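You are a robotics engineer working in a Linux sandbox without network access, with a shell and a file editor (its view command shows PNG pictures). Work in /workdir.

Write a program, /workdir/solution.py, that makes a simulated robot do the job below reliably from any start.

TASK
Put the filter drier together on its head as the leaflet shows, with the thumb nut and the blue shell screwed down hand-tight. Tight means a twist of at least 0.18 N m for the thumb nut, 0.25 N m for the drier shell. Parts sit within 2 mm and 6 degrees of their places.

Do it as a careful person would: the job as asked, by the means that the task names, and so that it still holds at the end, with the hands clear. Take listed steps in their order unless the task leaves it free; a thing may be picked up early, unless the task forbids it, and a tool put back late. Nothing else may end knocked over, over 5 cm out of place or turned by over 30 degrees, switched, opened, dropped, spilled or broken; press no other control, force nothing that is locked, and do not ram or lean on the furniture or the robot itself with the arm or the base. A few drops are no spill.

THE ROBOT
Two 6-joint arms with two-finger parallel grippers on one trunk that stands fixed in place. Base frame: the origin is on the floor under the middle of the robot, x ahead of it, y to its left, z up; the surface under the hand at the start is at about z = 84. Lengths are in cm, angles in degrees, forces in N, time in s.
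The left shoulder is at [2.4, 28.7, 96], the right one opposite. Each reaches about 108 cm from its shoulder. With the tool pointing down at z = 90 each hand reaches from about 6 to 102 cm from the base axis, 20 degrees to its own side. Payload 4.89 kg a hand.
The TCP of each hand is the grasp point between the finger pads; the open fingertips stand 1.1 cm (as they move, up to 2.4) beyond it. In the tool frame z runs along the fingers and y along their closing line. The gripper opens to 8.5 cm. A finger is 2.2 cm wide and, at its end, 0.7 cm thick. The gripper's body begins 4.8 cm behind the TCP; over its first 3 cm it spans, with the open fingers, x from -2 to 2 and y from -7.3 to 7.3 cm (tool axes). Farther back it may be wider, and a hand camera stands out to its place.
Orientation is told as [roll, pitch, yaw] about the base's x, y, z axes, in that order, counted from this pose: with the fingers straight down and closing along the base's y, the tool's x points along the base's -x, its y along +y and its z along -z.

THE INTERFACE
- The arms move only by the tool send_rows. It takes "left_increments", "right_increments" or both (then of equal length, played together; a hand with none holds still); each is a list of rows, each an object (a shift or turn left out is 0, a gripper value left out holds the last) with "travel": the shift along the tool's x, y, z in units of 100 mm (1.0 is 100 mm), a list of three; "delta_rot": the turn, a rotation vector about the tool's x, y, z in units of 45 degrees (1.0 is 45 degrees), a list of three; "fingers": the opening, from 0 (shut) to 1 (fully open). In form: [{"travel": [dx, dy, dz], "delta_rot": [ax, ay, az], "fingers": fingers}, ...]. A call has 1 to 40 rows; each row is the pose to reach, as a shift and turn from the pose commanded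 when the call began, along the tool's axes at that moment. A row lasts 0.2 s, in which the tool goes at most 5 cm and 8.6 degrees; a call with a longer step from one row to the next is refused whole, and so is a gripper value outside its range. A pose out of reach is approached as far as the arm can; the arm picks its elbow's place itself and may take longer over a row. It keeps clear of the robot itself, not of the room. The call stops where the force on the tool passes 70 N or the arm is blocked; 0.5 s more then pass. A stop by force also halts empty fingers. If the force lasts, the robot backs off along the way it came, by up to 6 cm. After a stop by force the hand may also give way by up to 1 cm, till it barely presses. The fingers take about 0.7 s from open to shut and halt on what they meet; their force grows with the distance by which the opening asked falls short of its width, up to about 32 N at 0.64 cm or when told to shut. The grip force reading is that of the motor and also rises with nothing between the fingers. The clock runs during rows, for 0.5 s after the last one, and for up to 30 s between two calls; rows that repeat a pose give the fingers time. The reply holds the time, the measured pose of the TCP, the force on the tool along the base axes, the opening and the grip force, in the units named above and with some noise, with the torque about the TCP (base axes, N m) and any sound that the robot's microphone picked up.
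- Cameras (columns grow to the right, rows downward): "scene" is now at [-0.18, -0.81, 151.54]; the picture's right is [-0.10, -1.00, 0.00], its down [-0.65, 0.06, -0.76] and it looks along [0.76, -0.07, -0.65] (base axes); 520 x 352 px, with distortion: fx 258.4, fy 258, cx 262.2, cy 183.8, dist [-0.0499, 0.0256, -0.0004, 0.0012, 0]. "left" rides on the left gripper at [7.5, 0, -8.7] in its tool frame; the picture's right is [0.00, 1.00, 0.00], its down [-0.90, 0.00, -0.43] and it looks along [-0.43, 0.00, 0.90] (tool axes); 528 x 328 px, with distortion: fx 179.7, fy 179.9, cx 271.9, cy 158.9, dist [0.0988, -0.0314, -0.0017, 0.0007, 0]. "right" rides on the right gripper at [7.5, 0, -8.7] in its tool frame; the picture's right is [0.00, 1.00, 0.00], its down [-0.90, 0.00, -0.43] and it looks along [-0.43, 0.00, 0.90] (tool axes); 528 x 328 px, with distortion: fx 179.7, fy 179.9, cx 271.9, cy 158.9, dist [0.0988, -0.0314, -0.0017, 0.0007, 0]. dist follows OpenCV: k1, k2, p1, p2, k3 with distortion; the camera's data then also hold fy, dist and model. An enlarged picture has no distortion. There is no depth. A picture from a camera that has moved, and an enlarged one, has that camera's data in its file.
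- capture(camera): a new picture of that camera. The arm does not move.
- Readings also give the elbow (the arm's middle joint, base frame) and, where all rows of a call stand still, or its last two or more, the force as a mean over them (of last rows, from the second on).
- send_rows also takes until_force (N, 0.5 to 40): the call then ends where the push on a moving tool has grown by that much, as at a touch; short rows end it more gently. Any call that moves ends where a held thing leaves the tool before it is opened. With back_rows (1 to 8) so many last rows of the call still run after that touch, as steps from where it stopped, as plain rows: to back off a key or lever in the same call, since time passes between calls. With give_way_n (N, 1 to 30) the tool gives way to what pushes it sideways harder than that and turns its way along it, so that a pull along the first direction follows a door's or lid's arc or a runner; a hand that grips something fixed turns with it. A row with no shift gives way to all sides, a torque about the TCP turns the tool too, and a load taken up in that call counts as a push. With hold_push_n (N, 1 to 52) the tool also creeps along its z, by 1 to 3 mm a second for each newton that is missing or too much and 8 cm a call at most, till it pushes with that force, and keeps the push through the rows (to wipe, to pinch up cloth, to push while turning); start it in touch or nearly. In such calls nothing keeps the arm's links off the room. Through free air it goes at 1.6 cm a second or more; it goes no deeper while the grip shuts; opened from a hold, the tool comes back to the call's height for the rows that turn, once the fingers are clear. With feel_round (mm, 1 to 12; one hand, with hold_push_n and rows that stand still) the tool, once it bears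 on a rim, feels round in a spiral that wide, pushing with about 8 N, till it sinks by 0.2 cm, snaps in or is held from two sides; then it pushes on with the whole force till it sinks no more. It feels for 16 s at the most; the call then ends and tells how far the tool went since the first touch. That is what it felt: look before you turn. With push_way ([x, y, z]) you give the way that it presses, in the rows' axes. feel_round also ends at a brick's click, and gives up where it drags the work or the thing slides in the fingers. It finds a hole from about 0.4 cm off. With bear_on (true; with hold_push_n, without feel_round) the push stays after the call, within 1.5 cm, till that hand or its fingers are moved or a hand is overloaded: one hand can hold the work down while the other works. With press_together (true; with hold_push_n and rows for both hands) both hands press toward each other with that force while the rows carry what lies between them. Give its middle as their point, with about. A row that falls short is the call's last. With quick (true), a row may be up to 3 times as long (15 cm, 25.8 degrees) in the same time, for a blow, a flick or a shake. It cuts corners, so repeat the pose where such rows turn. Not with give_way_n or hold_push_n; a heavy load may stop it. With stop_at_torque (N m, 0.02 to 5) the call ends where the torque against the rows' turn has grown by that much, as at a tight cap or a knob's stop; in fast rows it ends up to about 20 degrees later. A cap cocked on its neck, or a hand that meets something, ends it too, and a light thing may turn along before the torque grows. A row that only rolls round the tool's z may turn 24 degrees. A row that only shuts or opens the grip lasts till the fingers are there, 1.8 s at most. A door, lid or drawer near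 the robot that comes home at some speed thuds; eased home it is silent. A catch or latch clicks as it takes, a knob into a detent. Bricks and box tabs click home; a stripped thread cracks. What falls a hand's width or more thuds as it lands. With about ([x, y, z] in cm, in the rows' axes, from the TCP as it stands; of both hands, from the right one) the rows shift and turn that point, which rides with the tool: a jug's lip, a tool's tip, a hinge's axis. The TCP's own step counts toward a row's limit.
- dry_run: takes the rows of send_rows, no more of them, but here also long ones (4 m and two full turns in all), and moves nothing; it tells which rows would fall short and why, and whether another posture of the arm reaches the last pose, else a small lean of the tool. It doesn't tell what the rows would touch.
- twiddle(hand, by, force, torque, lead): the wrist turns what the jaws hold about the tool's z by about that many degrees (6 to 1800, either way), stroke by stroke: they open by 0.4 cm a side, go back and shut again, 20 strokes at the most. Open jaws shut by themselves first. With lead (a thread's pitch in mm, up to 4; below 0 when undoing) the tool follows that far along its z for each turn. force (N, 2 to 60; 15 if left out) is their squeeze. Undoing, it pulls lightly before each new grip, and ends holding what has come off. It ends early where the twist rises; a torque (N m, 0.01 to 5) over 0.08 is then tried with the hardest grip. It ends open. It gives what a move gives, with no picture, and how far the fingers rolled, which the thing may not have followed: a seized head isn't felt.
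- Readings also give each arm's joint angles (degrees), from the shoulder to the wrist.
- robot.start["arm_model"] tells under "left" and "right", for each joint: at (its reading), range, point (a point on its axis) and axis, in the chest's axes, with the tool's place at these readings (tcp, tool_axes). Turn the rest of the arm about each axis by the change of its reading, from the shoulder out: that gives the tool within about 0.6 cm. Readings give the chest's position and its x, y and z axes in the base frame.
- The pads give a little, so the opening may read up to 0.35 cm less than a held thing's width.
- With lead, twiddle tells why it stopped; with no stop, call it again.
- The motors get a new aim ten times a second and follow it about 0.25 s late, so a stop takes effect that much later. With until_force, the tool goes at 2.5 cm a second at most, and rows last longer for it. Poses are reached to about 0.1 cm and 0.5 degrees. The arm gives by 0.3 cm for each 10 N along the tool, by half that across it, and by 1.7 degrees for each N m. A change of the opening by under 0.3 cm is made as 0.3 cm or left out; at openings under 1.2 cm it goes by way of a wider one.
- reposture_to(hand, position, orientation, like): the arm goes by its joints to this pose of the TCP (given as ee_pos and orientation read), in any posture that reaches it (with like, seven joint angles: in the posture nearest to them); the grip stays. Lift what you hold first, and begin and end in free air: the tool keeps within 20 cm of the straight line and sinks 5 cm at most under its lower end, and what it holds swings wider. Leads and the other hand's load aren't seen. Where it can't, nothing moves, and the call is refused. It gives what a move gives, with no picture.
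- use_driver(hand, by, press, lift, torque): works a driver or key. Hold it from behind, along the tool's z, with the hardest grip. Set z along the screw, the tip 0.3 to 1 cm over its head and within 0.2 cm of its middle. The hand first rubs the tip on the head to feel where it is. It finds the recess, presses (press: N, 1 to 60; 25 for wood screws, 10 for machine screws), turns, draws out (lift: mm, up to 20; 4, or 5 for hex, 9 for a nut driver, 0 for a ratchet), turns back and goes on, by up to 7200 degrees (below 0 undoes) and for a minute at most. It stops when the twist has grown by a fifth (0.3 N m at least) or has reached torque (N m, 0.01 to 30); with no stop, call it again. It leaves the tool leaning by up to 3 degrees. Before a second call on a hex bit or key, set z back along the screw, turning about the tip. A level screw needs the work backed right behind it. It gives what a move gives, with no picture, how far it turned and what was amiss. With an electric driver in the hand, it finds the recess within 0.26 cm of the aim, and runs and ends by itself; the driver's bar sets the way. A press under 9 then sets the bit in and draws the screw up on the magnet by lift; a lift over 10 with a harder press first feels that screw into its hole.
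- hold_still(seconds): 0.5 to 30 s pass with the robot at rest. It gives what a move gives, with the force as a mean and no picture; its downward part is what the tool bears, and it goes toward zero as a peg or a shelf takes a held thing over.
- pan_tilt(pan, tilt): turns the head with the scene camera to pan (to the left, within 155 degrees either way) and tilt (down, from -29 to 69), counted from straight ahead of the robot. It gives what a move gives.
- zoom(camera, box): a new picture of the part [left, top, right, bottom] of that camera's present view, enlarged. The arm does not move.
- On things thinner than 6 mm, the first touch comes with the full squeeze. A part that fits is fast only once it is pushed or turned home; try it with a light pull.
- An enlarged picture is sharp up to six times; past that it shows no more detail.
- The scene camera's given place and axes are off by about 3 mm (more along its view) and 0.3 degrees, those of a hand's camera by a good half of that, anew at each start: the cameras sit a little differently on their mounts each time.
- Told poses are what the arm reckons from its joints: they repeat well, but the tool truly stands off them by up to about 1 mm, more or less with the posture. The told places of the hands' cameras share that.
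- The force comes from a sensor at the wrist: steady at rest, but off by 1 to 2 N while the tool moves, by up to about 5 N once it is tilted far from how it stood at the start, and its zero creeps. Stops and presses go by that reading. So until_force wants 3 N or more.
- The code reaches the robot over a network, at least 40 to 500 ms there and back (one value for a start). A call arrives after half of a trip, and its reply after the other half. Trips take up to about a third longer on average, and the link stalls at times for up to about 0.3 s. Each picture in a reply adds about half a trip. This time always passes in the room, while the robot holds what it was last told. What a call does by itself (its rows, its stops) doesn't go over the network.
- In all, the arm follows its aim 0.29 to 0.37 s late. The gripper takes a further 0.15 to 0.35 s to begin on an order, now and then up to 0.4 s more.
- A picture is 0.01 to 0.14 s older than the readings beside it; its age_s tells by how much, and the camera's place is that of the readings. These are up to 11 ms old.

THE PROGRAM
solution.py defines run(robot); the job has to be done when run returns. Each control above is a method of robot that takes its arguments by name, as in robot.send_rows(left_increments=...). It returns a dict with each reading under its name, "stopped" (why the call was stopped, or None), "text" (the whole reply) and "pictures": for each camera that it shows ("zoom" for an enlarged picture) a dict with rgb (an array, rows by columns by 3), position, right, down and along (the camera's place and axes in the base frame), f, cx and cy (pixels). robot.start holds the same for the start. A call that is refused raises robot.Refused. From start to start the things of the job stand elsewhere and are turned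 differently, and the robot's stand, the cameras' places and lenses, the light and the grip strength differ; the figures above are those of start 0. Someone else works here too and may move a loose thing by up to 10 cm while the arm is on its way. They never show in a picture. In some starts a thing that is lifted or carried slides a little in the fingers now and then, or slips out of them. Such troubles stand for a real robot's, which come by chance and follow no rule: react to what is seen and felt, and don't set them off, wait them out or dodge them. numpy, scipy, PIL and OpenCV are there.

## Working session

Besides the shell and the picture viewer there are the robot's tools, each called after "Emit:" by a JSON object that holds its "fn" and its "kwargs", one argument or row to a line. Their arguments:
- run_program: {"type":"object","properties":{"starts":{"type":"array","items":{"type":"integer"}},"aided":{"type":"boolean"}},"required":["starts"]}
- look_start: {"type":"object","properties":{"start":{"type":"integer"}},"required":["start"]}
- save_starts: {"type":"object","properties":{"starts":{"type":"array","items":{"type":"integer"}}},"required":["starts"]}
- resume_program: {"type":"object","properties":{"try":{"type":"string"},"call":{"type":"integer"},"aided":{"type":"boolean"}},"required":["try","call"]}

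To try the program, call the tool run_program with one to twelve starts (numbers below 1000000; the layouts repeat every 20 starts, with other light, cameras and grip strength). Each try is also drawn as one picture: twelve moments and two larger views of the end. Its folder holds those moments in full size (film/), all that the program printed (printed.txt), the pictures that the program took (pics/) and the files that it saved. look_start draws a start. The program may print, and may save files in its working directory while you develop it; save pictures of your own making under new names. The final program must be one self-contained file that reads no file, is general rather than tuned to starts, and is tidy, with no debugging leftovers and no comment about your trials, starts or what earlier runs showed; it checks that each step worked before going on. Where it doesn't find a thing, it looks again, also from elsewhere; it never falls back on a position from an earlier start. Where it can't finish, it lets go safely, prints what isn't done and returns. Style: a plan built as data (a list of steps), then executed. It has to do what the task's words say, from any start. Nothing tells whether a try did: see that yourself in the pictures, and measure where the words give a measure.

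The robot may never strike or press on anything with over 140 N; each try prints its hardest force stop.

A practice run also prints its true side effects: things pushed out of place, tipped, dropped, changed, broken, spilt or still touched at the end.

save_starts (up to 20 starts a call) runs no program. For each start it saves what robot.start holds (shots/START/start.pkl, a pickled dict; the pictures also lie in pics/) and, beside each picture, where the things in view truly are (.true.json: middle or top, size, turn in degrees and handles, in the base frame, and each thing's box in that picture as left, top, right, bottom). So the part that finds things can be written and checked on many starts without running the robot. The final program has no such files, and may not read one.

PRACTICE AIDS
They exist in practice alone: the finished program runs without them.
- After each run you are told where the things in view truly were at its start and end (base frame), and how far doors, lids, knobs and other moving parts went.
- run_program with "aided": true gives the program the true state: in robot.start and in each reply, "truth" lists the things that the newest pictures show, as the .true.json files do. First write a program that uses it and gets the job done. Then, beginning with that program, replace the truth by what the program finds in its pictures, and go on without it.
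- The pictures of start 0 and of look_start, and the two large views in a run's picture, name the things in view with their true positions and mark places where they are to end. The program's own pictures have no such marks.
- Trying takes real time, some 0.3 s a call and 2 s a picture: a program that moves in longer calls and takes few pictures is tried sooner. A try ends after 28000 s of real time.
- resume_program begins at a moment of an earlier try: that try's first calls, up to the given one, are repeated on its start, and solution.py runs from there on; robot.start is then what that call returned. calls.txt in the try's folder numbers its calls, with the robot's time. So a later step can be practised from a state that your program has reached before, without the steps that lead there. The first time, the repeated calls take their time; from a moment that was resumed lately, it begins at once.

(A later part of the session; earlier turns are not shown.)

```bash
cd /workdir && ls && wc -l src/*.py
```

```text
build.py
dev_aided.py
dev_log.py
dlog.py
ed.py
lib0.py
meas0.py
mont.py
pics
runs
shots
solution.py
src
src_old_aided
start0
t_a.py
t_cal.py
t_cal2.py
t_cal3.py
t_crop.py
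t_dim.py
t_dim2.py
t_glob.py
t_kin.py
t_lay.py
t_loc.py
t_mask.py
t_mc.py
t_neg.py
t_rob.py
v
x_drop.py
x_ring.py
  214 src/a_base.py
  112 src/b_view.py
  199 src/c_arm.py
   80 src/d1_outline.py
  165 src/d2_fit.py
  143 src/d3_find.py
  301 src/e_plan.py
   46 src/f1_move.py
  217 src/f2_look.py
  222 src/f3_job.py
   53 src/h_run.py
 1752 total
```

```bash
cd /workdir && cat src/a_base.py src/b_view.py
```

```text
"""Assembles the filter drier on its head, in the leaflet's order.

Sealing ring, strainer, desiccant core, thumb nut, shell; nut and shell are screwed down
hand-tight. Things are found by fitting their known shapes to camera pictures. Grasps and
paths are chosen against a simple model of the arms and the bench. Units: cm, degrees, N.
"""
import re
from copy import copy
from dataclasses import dataclass
from functools import lru_cache, partial
from itertools import product
from operator import attrgetter

import cv2
import numpy as np
from scipy.optimize import least_squares
from scipy.spatial import cKDTree
from scipy.spatial.transform import Rotation
from scipy.stats import qmc

# ---------------------------------------------------------------- the kit

BENCH = 84.0
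PLATE_TOP, PLATE_HALF = BENCH + 0.8, (5.0, 6.0)
SHOULDER_TOP, SHOULDER_RADIUS = BENCH + 3.6, 3.3
BOSS_TOP, BOSS_RADIUS = BENCH + 5.0, 2.4
PORT_CIRCLE, PORT_RADIUS = 1.407, 0.28       # the six holes in the boss
ROD_TOP, ROD_RADIUS = BENCH + 13.9, 0.4
STAND_TOP, STAND_HALF = BENCH + 0.3, 3.6    # the stand that the ring lies on
RAIL_TOP, RAIL_SIDES = BENCH + 1.5, (0.9, 1.5)


@dataclass(frozen=True)
class Part:
    name: str
    radius: float
    height: float
    bore: float = 0.0       # radius of its hole
    width: float = 0.0      # opening of the jaws that hold it
    rest: float = 0.0       # height of its middle once it is put on the head
    home: float = 0.0       # height of its middle when it is fitted
    pitch: float = 0.0      # of its thread, mm
    tight: float = 0.0      # least twist that counts as tight, N m

    def depth(self, axis):
        """How far it reaches down under its middle."""
        return self.radius * np.hypot(axis[0], axis[1]) + self.height / 2 * abs(axis[2])


RING = Part("sealing ring", 2.89, 0.4, 2.5, 0.62, BENCH + 3.8, BENCH + 3.8)
STRAINER = Part("strainer", 2.115, 1.2, 0.48, 4.27, BENCH + 5.6, BENCH + 5.6)
CORE = Part("desiccant core", 2.08, 6.0, 0.465, 4.15, BENCH + 9.2, BENCH + 9.2)
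NUT = Part("thumb nut", 1.275, 1.3, 0.405, 2.58, BENCH + 13.6, BENCH + 12.85, 1.25, 0.18)
SHELL = Part("drier shell", 2.875, 10.9, 2.45, 5.76, BENCH + 10.0, BENCH + 9.45, 2.0, 0.25)
PARTS = (RING, STRAINER, CORE, NUT, SHELL)
HEAD = Part("head", 7.0, 0.0)       # these two stay put; their axis is the level way they face
STAND = Part("ring stand", 5.0, 0.0)
PORT = Part("hole in the boss", PORT_RADIUS, 0.0)
RING_CORD = 0.2
SHELL_WALL, SHELL_COLLAR, SHELL_DOME = 2.79, 2.0, 0.6
NUT_HUB_RADIUS, NUT_HUB_HEIGHT = 0.86, 0.4  # under its knurled wheel
ONE_WAY_UP = (NUT, SHELL)


class Setback(Exception):
    """A step went wrong in a way that another attempt may put right."""


# ---------------------------------------------------------------- geometry

UP = np.array([0.0, 0.0, 1.0])
FINGERS_DOWN = np.diag([-1.0, 1.0, -1.0])
norm = np.linalg.norm


def unit(v):
    return v / np.maximum(norm(v, axis=-1, keepdims=True), 1e-9)


def turn(axis, degrees):
    return Rotation.from_rotvec(unit(np.asarray(axis, float)) * degrees, degrees=True).as_matrix()


def rotation_vector(matrix):
    return Rotation.from_matrix(matrix).as_rotvec(degrees=True)


def angle_between(a, b):
    return np.degrees(np.arccos(np.clip(a @ b, -1, 1)))


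def heading(degrees):
    a = np.radians(degrees)
    return np.stack([np.cos(a), np.sin(a), np.zeros_like(a)], -1)


def bearing(v):
    return np.degrees(np.arctan2(v[1], v[0]))


def at_height(point, z):
    return np.array([point[0], point[1], z], float)


def across(axis):
    """Two unit vectors square to the axis and to each other."""
    u = unit(np.cross(axis, UP if abs(axis[2]) < 0.7 else [0.0, 1.0, 0.0]))
    return u, np.cross(axis, u)


def spokes(axis, count):
    """Unit vectors spread evenly round the axis."""
    u, v = across(axis)
    a = np.arange(count)[:, None] * 2 * np.pi / count
    return np.cos(a) * u + np.sin(a) * v


def swing(a, b):
    """The shortest turn that takes direction a to direction b."""
    pivot = np.cross(a, b)
    return turn(pivot if norm(pivot) > 1e-6 else across(a)[0], angle_between(a, b))


def tool_axes(yaw, tilt=0.0):
    """Tool pointing down, then tilted about its closing line (positive lifts the camera)."""
    return turn(UP, yaw) @ turn([0, 1, 0], tilt) @ FINGERS_DOWN


@dataclass
class Pose:
    p: np.ndarray
    R: np.ndarray

    def point(self, local):
        return self.p + np.asarray(local) @ self.R.T

    def shifted(self, shift):
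        return Pose(self.p + shift, self.R)

    def backed(self, distance):
        return self.shifted(-distance * self.R[:, 2])

    def blend(self, other, share):
        spin = Rotation.from_rotvec(share * rotation_vector(self.R.T @ other.R), degrees=True)
        return Pose(self.p + share * (other.p - self.p), self.R @ spin.as_matrix())


@dataclass
class Spot:
    """Where a part is. For a part with one way up, the axis runs from its foot to its top."""
    part: Part
    centre: np.ndarray
    axis: np.ndarray
    score: float = 0.0

    @property
    def lying(self):
        return abs(self.axis[2]) < 0.6

    def into(self, pose):
        return Spot(self.part, (self.centre - pose.p) @ pose.R, self.axis @ pose.R, self.score)

    def out_of(self, pose):
        return Spot(self.part, pose.point(self.centre), pose.R @ self.axis, self.score)

    def flipped(self):
        return Spot(self.part, self.centre, -self.axis, self.score)

    def resembles(self, other, within):
        return (self.part is other.part and norm(self.centre - other.centre) < within
                and abs(self.axis @ other.axis) > 0.97)

    def drums(self):
        """The cylinders (centre, axis, radius, height) that make up its bulk."""
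        if self.part is not HEAD:
            return [] if self.part in (RING, STAND) else [(self.centre, self.axis, self.part.radius, self.part.height)]
        return [(at_height(self.centre, (foot + top) / 2), UP, radius, top - foot) for radius, foot, top in (
            (SHOULDER_RADIUS, PLATE_TOP, SHOULDER_TOP), (BOSS_RADIUS, SHOULDER_TOP, BOSS_TOP),
            (ROD_RADIUS, BOSS_TOP, ROD_TOP))]

    def surface(self, spacing=0.5):
        points, yaw = [drum(*shape, spacing) for shape in self.drums()], bearing(self.axis)
        if self.part is RING:
            points += [self.centre + RING.radius * spokes(self.axis, int(18 / spacing))]
        elif self.part is HEAD:
            points += [slab(at_height(self.centre, PLATE_TOP + 0.3), yaw, PLATE_HALF),
                       drum(at_height(self.centre, BENCH + 2.2), heading(yaw + 90), 1.1, 12.6)]
        elif self.part is STAND:
            points += [slab(at_height(self.centre, RAIL_TOP), yaw, (STAND_HALF + 0.3, RAIL_SIDES[1])),
                       slab(at_height(self.centre, STAND_TOP), yaw, (STAND_HALF, STAND_HALF))]
        return np.vstack(points)

    def spheres(self):
        """Its bulk as spheres (x, y, z, radius)."""
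        points = [drum(centre, axis, max(radius - 0.4, 0), height - 0.8, 0.7)
                  for centre, axis, radius, height in self.drums()]
        return np.insert(np.vstack(points + [np.zeros((0, 3))]), 3, 0.5, axis=1)


def drum(centre, axis, radius, height, spacing=0.5):
    """Points over the surface of a cylinder."""
    def count(length):
        return int(np.ceil(length / spacing)) + 1
    levels = np.linspace(-height / 2, height / 2, count(height))
    circles = [(radius, level) for level in levels]
    circles += product(np.linspace(0, radius, count(radius))[:-1], levels[[0, -1]])
    return np.vstack([centre + level * axis + r * spokes(axis, count(2 * np.pi * r))
                      for r, level in circles])


def slab(centre, yaw, half, spacing=0.5):
    """Points over a level rectangle."""
    x, y = (np.linspace(-h, h, int(2 * h / spacing) + 2) for h in half)
    return centre + np.array([(a, b, 0.0) for a, b in product(x, y)]) @ turn(UP, yaw).T


# ---------------------------------------------------------------- pictures

class View:
    """A picture with its camera."""

    def __init__(self, picture):
        self.place = np.array(picture["position"], float)
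        self.axes = np.array([picture["right"], picture["down"], picture["along"]], float).T
        self.focal = np.array([picture["f"], picture.get("fy") or picture["f"]])
        self.middle = np.array([picture["cx"], picture["cy"]])
        self.dist = picture.get("dist")
        self.rgb = np.asarray(picture["rgb"], np.float32)

    @property
    def size(self):
        return np.array(self.rgb.shape[1::-1])

    def remounted(self, mount):
        """The same picture, its camera shifted and turned along and about its own axes."""
        view = copy(self)
        view.place = self.place + self.axes @ mount[:3]
        view.axes = self.axes @ Rotation.from_rotvec(mount[3:], degrees=True).as_matrix()
        return view

    def project(self, points):
        local = (points - self.place) @ self.axes
        xy = local[..., :2] / np.maximum(local[..., 2:], 1e-3)
        if self.dist is not None:
            k1, k2, p1, p2, k3 = self.dist
            x, y = xy[..., 0], xy[..., 1]
            r2 = np.minimum(x * x + y * y, 3.0)
            gain = 1 + r2 * (k1 + r2 * (k2 + r2 * k3))
            xy = np.stack([x * gain + 2 * p1 * x * y + p2 * (r2 + 2 * x * x),
                           y * gain + 2 * p2 * x * y + p1 * (r2 + 2 * y * y)], -1)
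        return self.middle + self.focal * xy

    def scale(self, point):
        """Pixels to the centimetre at a point."""
        return self.focal[0] / max((point - self.place) @ self.axes[:, 2], 1e-3)

    def shows(self, pixels, border=1):
        return np.all((pixels >= border) & (pixels < self.size - 1 - border), -1)

    @staticmethod
    def sample(pixels, image):
        flat = np.asarray(pixels, np.float32).reshape(-1, 2)
        rows = np.pad(flat, ((0, -len(flat) % 256), (0, 0))).reshape(-1, 256, 2)
        values = cv2.remap(image, rows, None, cv2.INTER_LINEAR, borderMode=cv2.BORDER_REPLICATE)
        return values.reshape(-1, *image.shape[2:])[:len(flat)].reshape(pixels.shape[:-1] + image.shape[2:])


def stitched(tiles):
    """One picture from enlarged ones that were all taken from the same place."""
    view = copy(tiles[len(tiles) // 2])
    low = np.min([-tile.middle / tile.focal for tile in tiles], 0)
    high = np.max([(tile.size - tile.middle) / tile.focal for tile in tiles], 0)
    view.middle = -low * view.focal
    view.rgb = np.zeros((*((high - low) * view.focal).astype(int)[::-1], 3), np.float32)
    for tile in tiles:
        gain = view.focal / tile.focal
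        cv2.warpAffine(tile.rgb, np.c_[np.diag(gain), view.middle - gain * tile.middle], tuple(view.size),
                       view.rgb, borderMode=cv2.BORDER_TRANSPARENT)
    return view


class Camera:
    """The head's camera, or the one on an arm's gripper."""

    def __init__(self, robot, arm=None):
        self.robot, self.arm = robot, arm
        self.name = arm.side if arm else "scene"
        self.mount = np.zeros(6)
        self.last = View(robot.start["pictures"][self.name])
        if arm:
            self.seat = Pose((self.last.place - arm.pose.p) @ arm.pose.R, arm.pose.R.T @ self.last.axes)

    def capture(self):
        self.last = View(self.robot.capture(camera=self.name)["pictures"][self.name])
        return self.last.remounted(self.mount)

    def _enlarge(self, low, high):
        box = [int(round(value)) for value in (*low, *high)]
        return View(self.robot.zoom(camera=self.name, box=box)["pictures"]["zoom"]).remounted(self.mount)

    def _bounds(self, points):
        if self.arm:
            self.last.place, self.last.axes = self.arm.pose.point(self.seat.p), self.arm.pose.R @ self.seat.R
        pixels = self.last.project(points)
        pixels = pixels[self.last.shows(pixels)]
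        if not len(pixels):
            raise Setback(f"the place to look at lies outside the {self.name} camera's view")
        return pixels.min(0), pixels.max(0)

    def close_up(self, spot, margin):
        """An enlarged picture of a part and what lies within `margin` of it."""
        part, size = spot.part, self.last.size
        low, high = self._bounds(drum(spot.centre, spot.axis, part.radius + margin, part.height + margin, 1.0))
        half = np.clip(np.max((high - low) / size), 1 / 6, 1) * size / 2
        middle = np.clip((low + high) / 2, half, size - half)
        return self._enlarge(middle - half, middle + half)

    def panorama(self, points, scale=12.0):
        """A picture of all the points, with about `scale` pixels to the centimetre."""
        low, high = self._bounds(points)
        size = self.last.size
        span = size / np.clip(scale / self.last.scale(points.mean(0)), 1, 6)
        counts = np.ceil(np.maximum(high - low - span, 0) / (0.92 * span)).astype(int) + 1
        starts = [np.linspace(a, max(b - s, a), n) for a, b, s, n in zip(low, high, span, counts)]
        corners = np.minimum(list(product(*starts)), size - span)
        return stitched([self._enlarge(corner, corner + span) for corner in corners])
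```

```bash
cd /workdir && cat src/c_arm.py src/d1_outline.py src/d2_fit.py
```

```text
# ---------------------------------------------------------------- the arms

FULL_OPENING = 8.5
PALM = 4.8                                  # behind the TCP
CAMERA_PLACE = np.array([7.5, 0.0, -8.7])   # in the tool's frame


def fingertip(opening):
    """How far the fingertips stand beyond the TCP; the linkage carries them on an arc."""
    return np.sqrt(5.75 ** 2 - (opening / 2 - 0.55) ** 2) - 3.3


def beads(start, end, radius):
    """A rod as a string of spheres (x, y, z, radius)."""
    count = int(norm(np.subtract(end, start)) / (0.9 * radius)) + 2
    return np.c_[np.linspace(start, end, count), np.full(count, radius)]


@lru_cache
def finger_spheres(opening):
    tip, y = fingertip(opening), opening / 2
    rods = [beads([x, s * (y + 0.4), tip - 0.4], [x, s * (y + 0.4), tip - 3.5], 0.4)
            for s, x in product((-1, 1), (-0.7, 0, 0.7))]
    rods += [beads([x, s * (y + 0.7), tip - 1.7], [x, s * (y + 1.0), tip - 3.7], 0.55)
             for s, x in product((-1, 1), (-0.55, 0.55))]
    return np.vstack(rods)


@lru_cache
def gripper_spheres(opening):
    """Linkage, body, camera and connector, without the fingertips."""
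    tip, y = fingertip(opening), opening / 2
    rods = [beads([0, 0, -11.5], [0, 0, -20], 4.2), beads([4.5, 0, -12], [7.8, 0, -10], 1.0),
            beads([7.9, 0, -9.4], [8.2, 0, -10.1], 1.8), beads([-5, 0, -9], [-5, 0, -11], 2.2),
            beads([0, -2, -6.9], [0, 2, -6.9], 2.1), beads([0, -2, -9], [0, 2, -9], 2.9)]
    for s, x in product((-1, 1), (-1, 1)):
        knuckle = [0.6 * x, s * (y + 2.3), tip - 5.1]
        elbow = [0.6 * x, s * (5.4 + 0.25 * y), tip - 9.3 - 0.2 * y]
        rods += [beads([0.6 * x, s * (y + 0.9), tip - 4.3], knuckle, 0.8), beads(knuckle, elbow, 0.85),
                 beads([1.2 * x, s * (y + 0.8), tip - 4.5], [1.2 * x, s * 1.3, -7.6], 0.8)]
    return np.vstack(rods)


def hand_spheres(opening):
    return np.vstack([finger_spheres(opening), gripper_spheres(opening)])


def placed(pose, spheres):
    return np.c_[pose.point(spheres[:, :3]), spheres[:, 3]]


class Linkage:
    """Kinematics of one arm, elbow up. The left arm is the right one's mirror image."""
    JOINTS = [0, 1, 3, 4, 5, 6]

    def __init__(self, start, side):
        model = start["arm_model"][side]
        point, axis = np.array(model["point"]), np.array(model["axis"])
        self.mirror = np.array([1.0, -1.0 if side == "left" else 1.0, 1.0])
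        self.base = (np.array(start["chest position"]) + point[0]) * self.mirror
        self.upper = norm(np.cross(point[3] - point[1], axis[1]))
        self.fore = norm(np.cross(point[4] - point[3], axis[1]))
        self.offset = abs((point[5] - point[0]) @ axis[1])
        self.wrist = abs((point[6] - point[5]) @ axis[5])
        self.tool = abs((np.array(model["tcp"]) - point[5]) @ axis[6])
        self.low, self.high = np.array(model["range"])[self.JOINTS].T
        self.low[[2, 4]] = 10, 15           # keep off the stretched elbow and the straight wrist
        self.high[4] = 165

    def _mirrored(self, pose):
        return Pose(pose.p * self.mirror, pose.R * np.outer(self.mirror, self.mirror))

    def chain(self, q):
        """The tool's pose and the links as spheres."""
        pitch = q[1] + q[2] - q[3]
        out, side = heading(q[0]), heading(q[0] + 90)

        def link(angle, length):
            return length * (np.sin(np.radians(angle)) * out + np.cos(np.radians(angle)) * UP)
        elbow = self.base + link(q[1], self.upper)
        first = elbow + link(q[1] + q[2], self.fore)
        second = first + self.offset * side
        ahead = link(pitch + 90, 1.0)
        third = second + self.wrist * ahead
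        R = (Rotation.from_euler("ZYX", [q[0], pitch, 90 - q[4]], degrees=True).as_matrix()
             @ turn(UP, -q[5]) @ FINGERS_DOWN)
        spheres = np.vstack([beads(elbow, first, 4.8), beads(first - 1.5 * side, second, 5.0),
                             beads(second - 2.5 * ahead, third, 4.8),
                             beads(third - 2.5 * R[:, 2], third + 3 * R[:, 2], 4.8)])
        spheres[:, :3] *= self.mirror
        return self._mirrored(Pose(third + self.tool * R[:, 2], R)), spheres

    def solve(self, pose, margin=4.0):
        """Joint angles for a pose, or None where it is out of reach."""
        pose = self._mirrored(pose)
        x, y, z = pose.p - self.tool * pose.R[:, 2] - self.base
        if np.hypot(x, y) < self.offset + 10:
            return None
        swivel = bearing([x, y]) - np.degrees(np.arcsin(self.offset / np.hypot(x, y)))
        M = turn(UP, -swivel) @ pose.R @ FINGERS_DOWN
        pitch, lean, roll = np.degrees([np.arctan2(M[0, 2], M[2, 2]), np.arcsin(np.clip(-M[1, 2], -1, 1)),
                                        np.arctan2(M[1, 0], M[1, 1])])
        reach = np.sqrt(x * x + y * y - self.offset ** 2) - self.wrist * np.cos(np.radians(pitch))
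        rise = z + self.wrist * np.sin(np.radians(pitch))
        cosine = (reach ** 2 + rise ** 2 - self.upper ** 2 - self.fore ** 2) / (2 * self.upper * self.fore)
        if abs(cosine) > 1:
            return None
        bend = np.arccos(cosine)
        shoulder = np.degrees(np.arctan2(reach, rise) - np.arctan2(self.fore * np.sin(bend),
                                                                   self.upper + self.fore * cosine))
        q = np.array([swivel, shoulder, np.degrees(bend), shoulder + np.degrees(bend) - pitch, 90 - lean, -roll])
        return q if np.all((q > self.low + margin) & (q < self.high - margin)) else None

    def strain(self, q):
        """Zero in a comfortable posture, growing toward the ends of the joints' ranges."""
        room = np.minimum(q - self.low, self.high - q)
        return float(np.sum(np.clip(1 - room / 25, 0, 1) ** 2))


class Arm:
    """One arm with its gripper: keeps the readings and turns poses into rows."""
    MAX_ROWS = 40

    def __init__(self, robot, side):
        self.robot, self.side = robot, side
        self.linkage = Linkage(robot.start, side)
        self.held = None                    # the part in the jaws, in the tool's frame
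        self._read(robot.start)
        self.aim = self.pose                # what the arm was last told

    def _read(self, reply):
        def get(name):
            return np.array(reply[f"{self.side}_{name}"], float)
        axes = Rotation.from_euler("xyz", get("orientation"), degrees=True).as_matrix() @ FINGERS_DOWN
        self.pose = Pose(get("ee_pos"), axes)
        self.joints = get("joint angles")[Linkage.JOINTS]
        self.opening = float(get("opening"))
        self.force, self.moment = get("wrist_force"), get("moment")
        self.reply = reply
        return reply["stopped"]

    def _send(self, rows, **options):
        return self._read(self.robot.send_rows(**{f"{self.side}_increments": rows}, **options))

    def play(self, poses, **options):
        """Goes through the poses, one to a row. Returns why it was stopped, or None."""
        while poses:
            start, rows = self.aim, []
            for pose in poses[:self.MAX_ROWS]:
                spin = rotation_vector(start.R.T @ pose.R)
                if norm(spin) > 150:
                    break
                rows.append({"travel": list((pose.p - start.p) @ start.R / 10), "delta_rot": list(spin / 45)})
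            self.aim, poses = poses[len(rows) - 1], poses[len(rows):]
            stopped = self._send(rows, **options)
            if stopped or options.keys() & {"hold_push_n", "give_way_n"} or norm(self.aim.p - self.pose.p) > 1.0:
                straight = norm(rotation_vector(self.aim.R.T @ self.pose.R)) < 1.0
                self.aim = Pose(self.pose.p, self.aim.R if straight else self.pose.R)
                return stopped
        return None

    def line(self, goal, step=1.5, **options):
        """A straight move of `step` cm to a row."""
        spin = norm(rotation_vector(self.aim.R.T @ goal.R))
        count = int(max(norm(goal.p - self.aim.p) / step, spin / 5)) + 1
        poses = [self.aim.blend(goal, k / count) for k in range(1, count + 1)]
        return self.play(poses + [goal], **options)

    def settle(self, goal, point=(0.0, 0.0, 0.0)):
        """Brings a point of the tool as near to where the goal puts it as the arm can be told."""
        self.line(goal, 1.0)
        for _ in range(2):
            miss = goal.point(point) - self.pose.point(point)
            if norm(miss) < 0.04 or norm(miss) > 0.6:
                break
            self.line(self.aim.shifted(miss))

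    def grip(self, opening):
        self._send([{"fingers": float(np.clip(opening / FULL_OPENING, 0, 1))}])

    def holds(self, part):
        return abs(self.opening - part.width) < (0.3 if part is RING else 0.35)

    def rest(self, seconds=0.5):
        self._read(self.robot.hold_still(seconds=seconds))

    def twiddle(self, torque, **options):
        """Turns what stands between the jaws. Returns the twist that ended it, or 0."""
        stopped = self._read(self.robot.twiddle(hand=self.side, torque=torque, **options)) or ""
        self.aim = self.pose
        if "torque asked for" in stopped:
            return torque
        if told := re.search(r"([\d.]+) N m", stopped):
            return float(told[1])
        if stopped:
            raise Setback(f"the turning was stopped: {stopped}")
        return 0.0


# ---------------------------------------------------------------- outlines
# An outline is a set of curves (..., curve, point, xyz) with weights, as seen from `eye`.
# `t` runs along each curve from -1 to 1; the first four curves border on the background.
# The last curve of a part with one way up is the circle that only its foot has.
# Centres and axes may be whole arrays of guesses.

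COARSE, FINE = (np.linspace(-1, 1, 2 * count + 1)[1::2] for count in (11, 41))
PORTS = PORT_CIRCLE * heading(np.arange(30, 390, 60))


def dot(a, b):
    return np.sum(a * b, -1, keepdims=True)


def drum_outline(part, centre, axis, eye, t):
    along = dot(eye - centre, axis)
    radial = eye - centre - along * axis
    u = unit(radial)
    frame = np.stack([u, np.cross(axis, u), axis], -2)
    edge = np.arccos(part.radius / np.maximum(norm(radial, axis=-1, keepdims=True), part.radius))
    near, half = np.where(along > 0, 1.0, -1.0), part.height / 2
    facing, sided = abs(along) > half + 0.3, edge > 0.1
    low, high = NUT_HUB_HEIGHT * (part is NUT) - half, half - SHELL_DOME * (part is SHELL)

    def wall(level):
        return np.where((part is SHELL) & (level > SHELL_COLLAR - half), SHELL_WALL, part.radius), level
    front, back = (wall(np.clip(side * half, low, high)) for side in (near, -near))
    flank, foot = wall(low + (high - low) * (t + 1) / 2), facing & (near < 0)
    curves = [(*front, np.pi + (np.pi - edge) * t, facing), (*back, edge * t, 0.7), (*flank, edge, sided),
              (*flank, -edge, sided), (*front, edge * t, 1.0)]
    if part is not SHELL:
        curves.append((part.bore, near * half, np.pi * t, 2.0 * facing))
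    if part in ONE_WAY_UP:
        curves.append((NUT_HUB_RADIUS if part is NUT else part.bore, -half, np.pi * t, foot))
    shape = along.shape[:-1] + t.shape
    radius, level, angle, weight = (np.stack([np.broadcast_to(value, shape) for value in values], -2)
                                    for values in zip(*curves))
    local = np.stack([radius * np.cos(angle), radius * np.sin(angle), level], -1)
    return centre[..., None, None, :] + local @ frame[..., None, :, :], weight


def ring_outline(centre, axis, eye, t):
    centre, axis = centre[..., None, None, :], axis[..., None, None, :]
    u = unit(np.cross(axis, eye - centre + [0.01, 0, 0]))
    v = np.cross(axis, u)
    angle = np.pi * (t + np.array([[0], [2]]))[..., None] / 2
    cord = centre + (RING.radius - RING_CORD) * (np.cos(angle) * u + np.sin(angle) * v)
    side = RING_CORD * unit(np.cross(np.cos(angle) * v - np.sin(angle) * u, eye - cord))
    return np.concatenate([cord + side, cord - side], -3), 1.0


def fixture_outline(part, centre, axis, t):
    def circle(radius, z, middle=np.zeros(3)):
        return middle + (z - BENCH) * UP + radius * heading(180 * t)

    def lines(x, y, z):
        return [np.c_[x * t, np.full_like(t, side), np.full_like(t, z - BENCH)] for side in (-y, y)]

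    def rectangle(x, y, z):
        return lines(x, y, z) + [line[:, [1, 0, 2]] for line in lines(y, x, z)]

    if part is PORT:
        curves = [circle(PORT_RADIUS, BOSS_TOP)]
    elif part is HEAD:
        curves = rectangle(*PLATE_HALF, PLATE_TOP) + [circle(PORT_RADIUS, BOSS_TOP, port) for port in PORTS]
        curves += [circle(BOSS_RADIUS, BOSS_TOP - 0.1), circle(SHOULDER_RADIUS, SHOULDER_TOP - 0.15)]
    else:
        curves = rectangle(STAND_HALF, STAND_HALF, STAND_TOP)
        curves += [line for y in RAIL_SIDES for line in lines(STAND_HALF, y, RAIL_TOP)]
    frame = np.stack([axis, np.cross(UP, axis), np.broadcast_to(UP, axis.shape)], -2)
    return centre[..., None, None, :] + np.array(curves) @ frame[..., None, :, :], 1.0


def outline(part, centre, axis, eye, t):
    centre, axis = np.broadcast_arrays(centre, axis)
    if part in PARTS:
        return ring_outline(centre, axis, eye, t) if part is RING else drum_outline(part, centre, axis, eye, t)
    return fixture_outline(part, centre, axis, t)


# ---------------------------------------------------------------- fitting outlines to pictures

CHANNELS = np.array([[1 / 3, 1 / 3, 1 / 3], [2.5, -2.5, 0], [0.5, 0.5, -1]], np.float32)
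FAINT_EDGE = 0.12       # a step in log colour that counts half
score_of = attrgetter("score")


def blurred(image, sigma):
    return cv2.GaussianBlur(image, (0, 0), max(sigma, 0.3)).reshape(image.shape)


def colour_key(logs, part):
    """From 0 to 1 for each pixel, how plainly it has the thing's colour."""
    red, green, blue = np.moveaxis(logs, -1, 0)
    if part is RING:
        key = (green - np.maximum(red, blue) - 0.08) / 0.35
    elif part is STAND:
        key = np.minimum(0.6 - abs(red - blue), np.median(green) - green) / 0.3
    else:
        key = (blue - red - 0.25) / 0.4
    return np.clip(key, 0, 1)


class Sight:
    """A picture, searched for one thing. `blockers` are spheres that stand in the way."""

    def __init__(self, view, part, blockers=()):
        self.view, self.part, self.blockers = view, part, np.reshape(blockers, (-1, 4))
        logs = np.log(view.rgb + 12)
        self.key = colour_key(logs, part)
        self.image = 0.5 * self.key[..., None] if part is RING else logs @ CHANNELS.T
        self.fields = {}

    def field(self, sigma):
        """For each pixel: the edge's doubled angle, as cosine and sine times its strength, and the strength."""
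        sigma = 2 ** (round(2 * np.log2(max(sigma, 1.0))) / 2)
        if sigma not in self.fields:
            gy, gx = np.gradient(blurred(self.image, sigma) * np.float32(2.5 * sigma), axis=(0, 1))
            self.fields[sigma] = np.concatenate([dot(gx, gx) - dot(gy, gy), 2 * dot(gx, gy),
                                                 dot(gx, gx) + dot(gy, gy)], -1)
        return self.fields[sigma]

    def trace(self, centre, axis, t=FINE):
        """Points of the outline, their pixels, the normals there and the weights."""
        curves, weight = outline(self.part, centre, axis, self.view.place, t)
        pixels = self.view.project(curves)
        tangent = np.gradient(pixels, axis=-2)
        weight = weight * norm(tangent, axis=-1)
        normals = unit(tangent)[..., ::-1] * [1, -1]
        lead = curves.shape[:-3]
        return (curves.reshape(*lead, -1, 3), pixels.reshape(*lead, -1, 2), normals.reshape(*lead, -1, 2),
                weight.reshape(*lead, -1))

    def unblocked(self, points):
        rays, offsets = points - self.view.place, self.blockers[:, :3] - self.view.place
        depth = unit(rays) @ offsets.T
        inside = self.blockers[:, 3] ** 2 - np.sum(offsets ** 2, -1) + depth ** 2
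        entry = depth - np.sqrt(abs(inside))
        return ~np.any((inside > 0) & (entry > 3) & (entry < norm(rays, axis=-1)[:, None]), -1)

    def response(self, pixels, normals, sigma):
        """How well the edges at the pixels lie square to the normals, and how strong they are."""
        field = self.view.sample(pixels, self.field(sigma))
        x, y = normals[..., 0], normals[..., 1]
        return field[..., 0] * (x * x - y * y) + field[..., 1] * 2 * x * y, field[..., 2]

    def match(self, centre, axis, blur):
        """From 0 to 1, how much of the outline lies within about `blur` cm of a fitting edge."""
        single = centre.ndim == 1
        points, pixels, normals, weight = self.trace(centre, axis, FINE if single else COARSE)
        aligned, strength = self.response(pixels, normals, blur * self.view.scale(points.reshape(-1, 3).mean(0)))
        seen = self.view.shows(pixels) & (self.unblocked(points) if single else True)
        total = np.maximum(np.sum(weight * seen, -1), 0.6 * np.sum(weight, -1)) + 1e-6
        return np.sum(weight * seen * aligned / (strength + FAINT_EDGE ** 2), -1) / total

    def cover(self, centre, axis):
        """From 0 to 1, how much more of the thing's colour lies inside the outline than around it."""
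        _, pixels, _, weight = self.trace(centre, axis, COARSE)
        pixels, weight = pixels[..., :4 * len(COARSE), :], weight[..., :4 * len(COARSE)]
        middle = pixels.mean(-2, keepdims=True)
        step = sum(np.sign(1 - size) * self.view.sample(middle + size * (pixels - middle), self.key)
                   for size in (0.8, 0.92, 1.08, 1.2)) / 2
        return np.maximum(np.sum(weight * step * self.view.shows(pixels), -1) / (np.sum(weight, -1) + 1e-6), 0)

    def nearest_edges(self, spot, reach):
        """For each point of the outline: its normal, the likeliest edge along it, a weight and the scale."""
        points, pixels, normals, weight = self.trace(spot.centre, spot.axis)
        scale = self.view.scale(points.mean(0))
        steps = np.linspace(-1, 1, 21) * max(reach * scale, 2.5)
        aligned = self.response(pixels[:, None] + steps[:, None] * normals[:, None], normals[:, None], steps[-1] / 8)[0]
        profile = np.sqrt(np.maximum(aligned, 0))
        before, middle, after = profile[:, :-2], profile[:, 1:-1], profile[:, 2:]
        merit = ((middle > before) & (middle >= after)) * middle / (middle + 2 * FAINT_EDGE)
        merit *= np.exp(-(steps[1:-1] / steps[-1]) ** 2)
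        pick = np.arange(len(points)), merit.argmax(1)
        between = (after - before)[pick] / np.maximum(2 * (2 * middle - before - after)[pick], 1e-6)
        offset = steps[1:-1][pick[1]] + np.clip(between, -0.5, 0.5) * (steps[1] - steps[0])
        weight = np.sqrt(weight) * merit[pick] ** 2 * self.view.shows(pixels, 3) * self.unblocked(points)
        return normals, pixels + offset[:, None] * normals, weight, np.full(len(points), steps[-1])

    def pixels(self, centre, axis):
        return self.trace(centre, axis)[1]


class Sights(list):
    """Several pictures of one thing, fitted together."""

    def match(self, centre, axis, blur):
        return np.mean([sight.match(centre, axis, blur) for sight in self], 0)

    def nearest_edges(self, spot, reach):
        return map(np.concatenate, zip(*(sight.nearest_edges(spot, reach) for sight in self)))

    def pixels(self, centre, axis):
        return np.concatenate([sight.pixels(centre, axis) for sight in self], -2)


def freedom(shift, spin=(0, 0, 0), axes=np.eye(3)):
    """How far a thing may be off a guess: cm along and degrees about the given axes."""
    spread = np.kron(np.eye(2), axes) * np.r_[shift, spin]
    return spread[:, np.r_[shift, spin] > 0]


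def varied(spot, spread, amounts):
    change = amounts @ spread.T
    spin = Rotation.from_rotvec(change[..., 3:], degrees=True)
    return spot.centre + change[..., :3], spin.apply(spot.axis)


def fit(sight, guess, spread, reach=0.5, start=0.0):
    """Draws the guess's outline onto the edges within `reach` cm, moving it only as `spread` allows."""
    count = spread.shape[1]
    amounts, probes = start + np.zeros(count), np.vstack([np.zeros(count), 0.01 * np.eye(count)])
    for span in np.geomspace(reach, 0.08, 7):
        centres, axes = varied(guess, spread, amounts + probes)
        normals, edges, weight, limit = sight.nearest_edges(Spot(guess.part, centres[0], axes[0]), span)
        misses = np.sum((sight.pixels(centres, axes) - edges) * normals, -1)
        miss, slope, step = misses[0], (misses[1:] - misses[0]).T / 0.01, np.zeros(count)
        for _ in range(6):
            trust = 0.1 * weight / (1 + (4 * (miss + slope @ step) / limit) ** 2)
            step = -np.linalg.solve(slope.T * trust @ slope + np.eye(count), slope.T @ (trust * miss) + amounts)
        amounts = amounts + step
    centre, axis = varied(guess, spread, amounts)
    return Spot(guess.part, centre, axis, sight.match(centre, axis, 0.05))


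def best_guesses(rate, centres, axes, apart, count):
    """Indices of the few guesses that are rated best, no two of them alike."""
    scores = np.concatenate([rate(centres[k:k + 2000], axes[k:k + 2000])
                             for k in range(0, len(centres), 2000)] + [np.zeros(0)])
    best = []
    while len(best) < count and scores.max(initial=0) > 0:
        k = scores.argmax()
        best.append(k)
        scores[(norm(centres - centres[k], axis=1) < apart) & (axes @ axes[k] > 0.9)] = 0
    return best


def locate(sight, guess, spread, tries=3000):
    """Searches all round a guess, then fits."""
    amounts = qmc.Halton(spread.shape[1], scramble=False).random(tries) * 4 - 2
    best = best_guesses(partial(sight.match, blur=0.15), *varied(guess, spread, amounts), 0.6, 3)
    return max((fit(sight, guess, spread, 0.45, start) for start in [0.0, *amounts[best]]), key=score_of)
```

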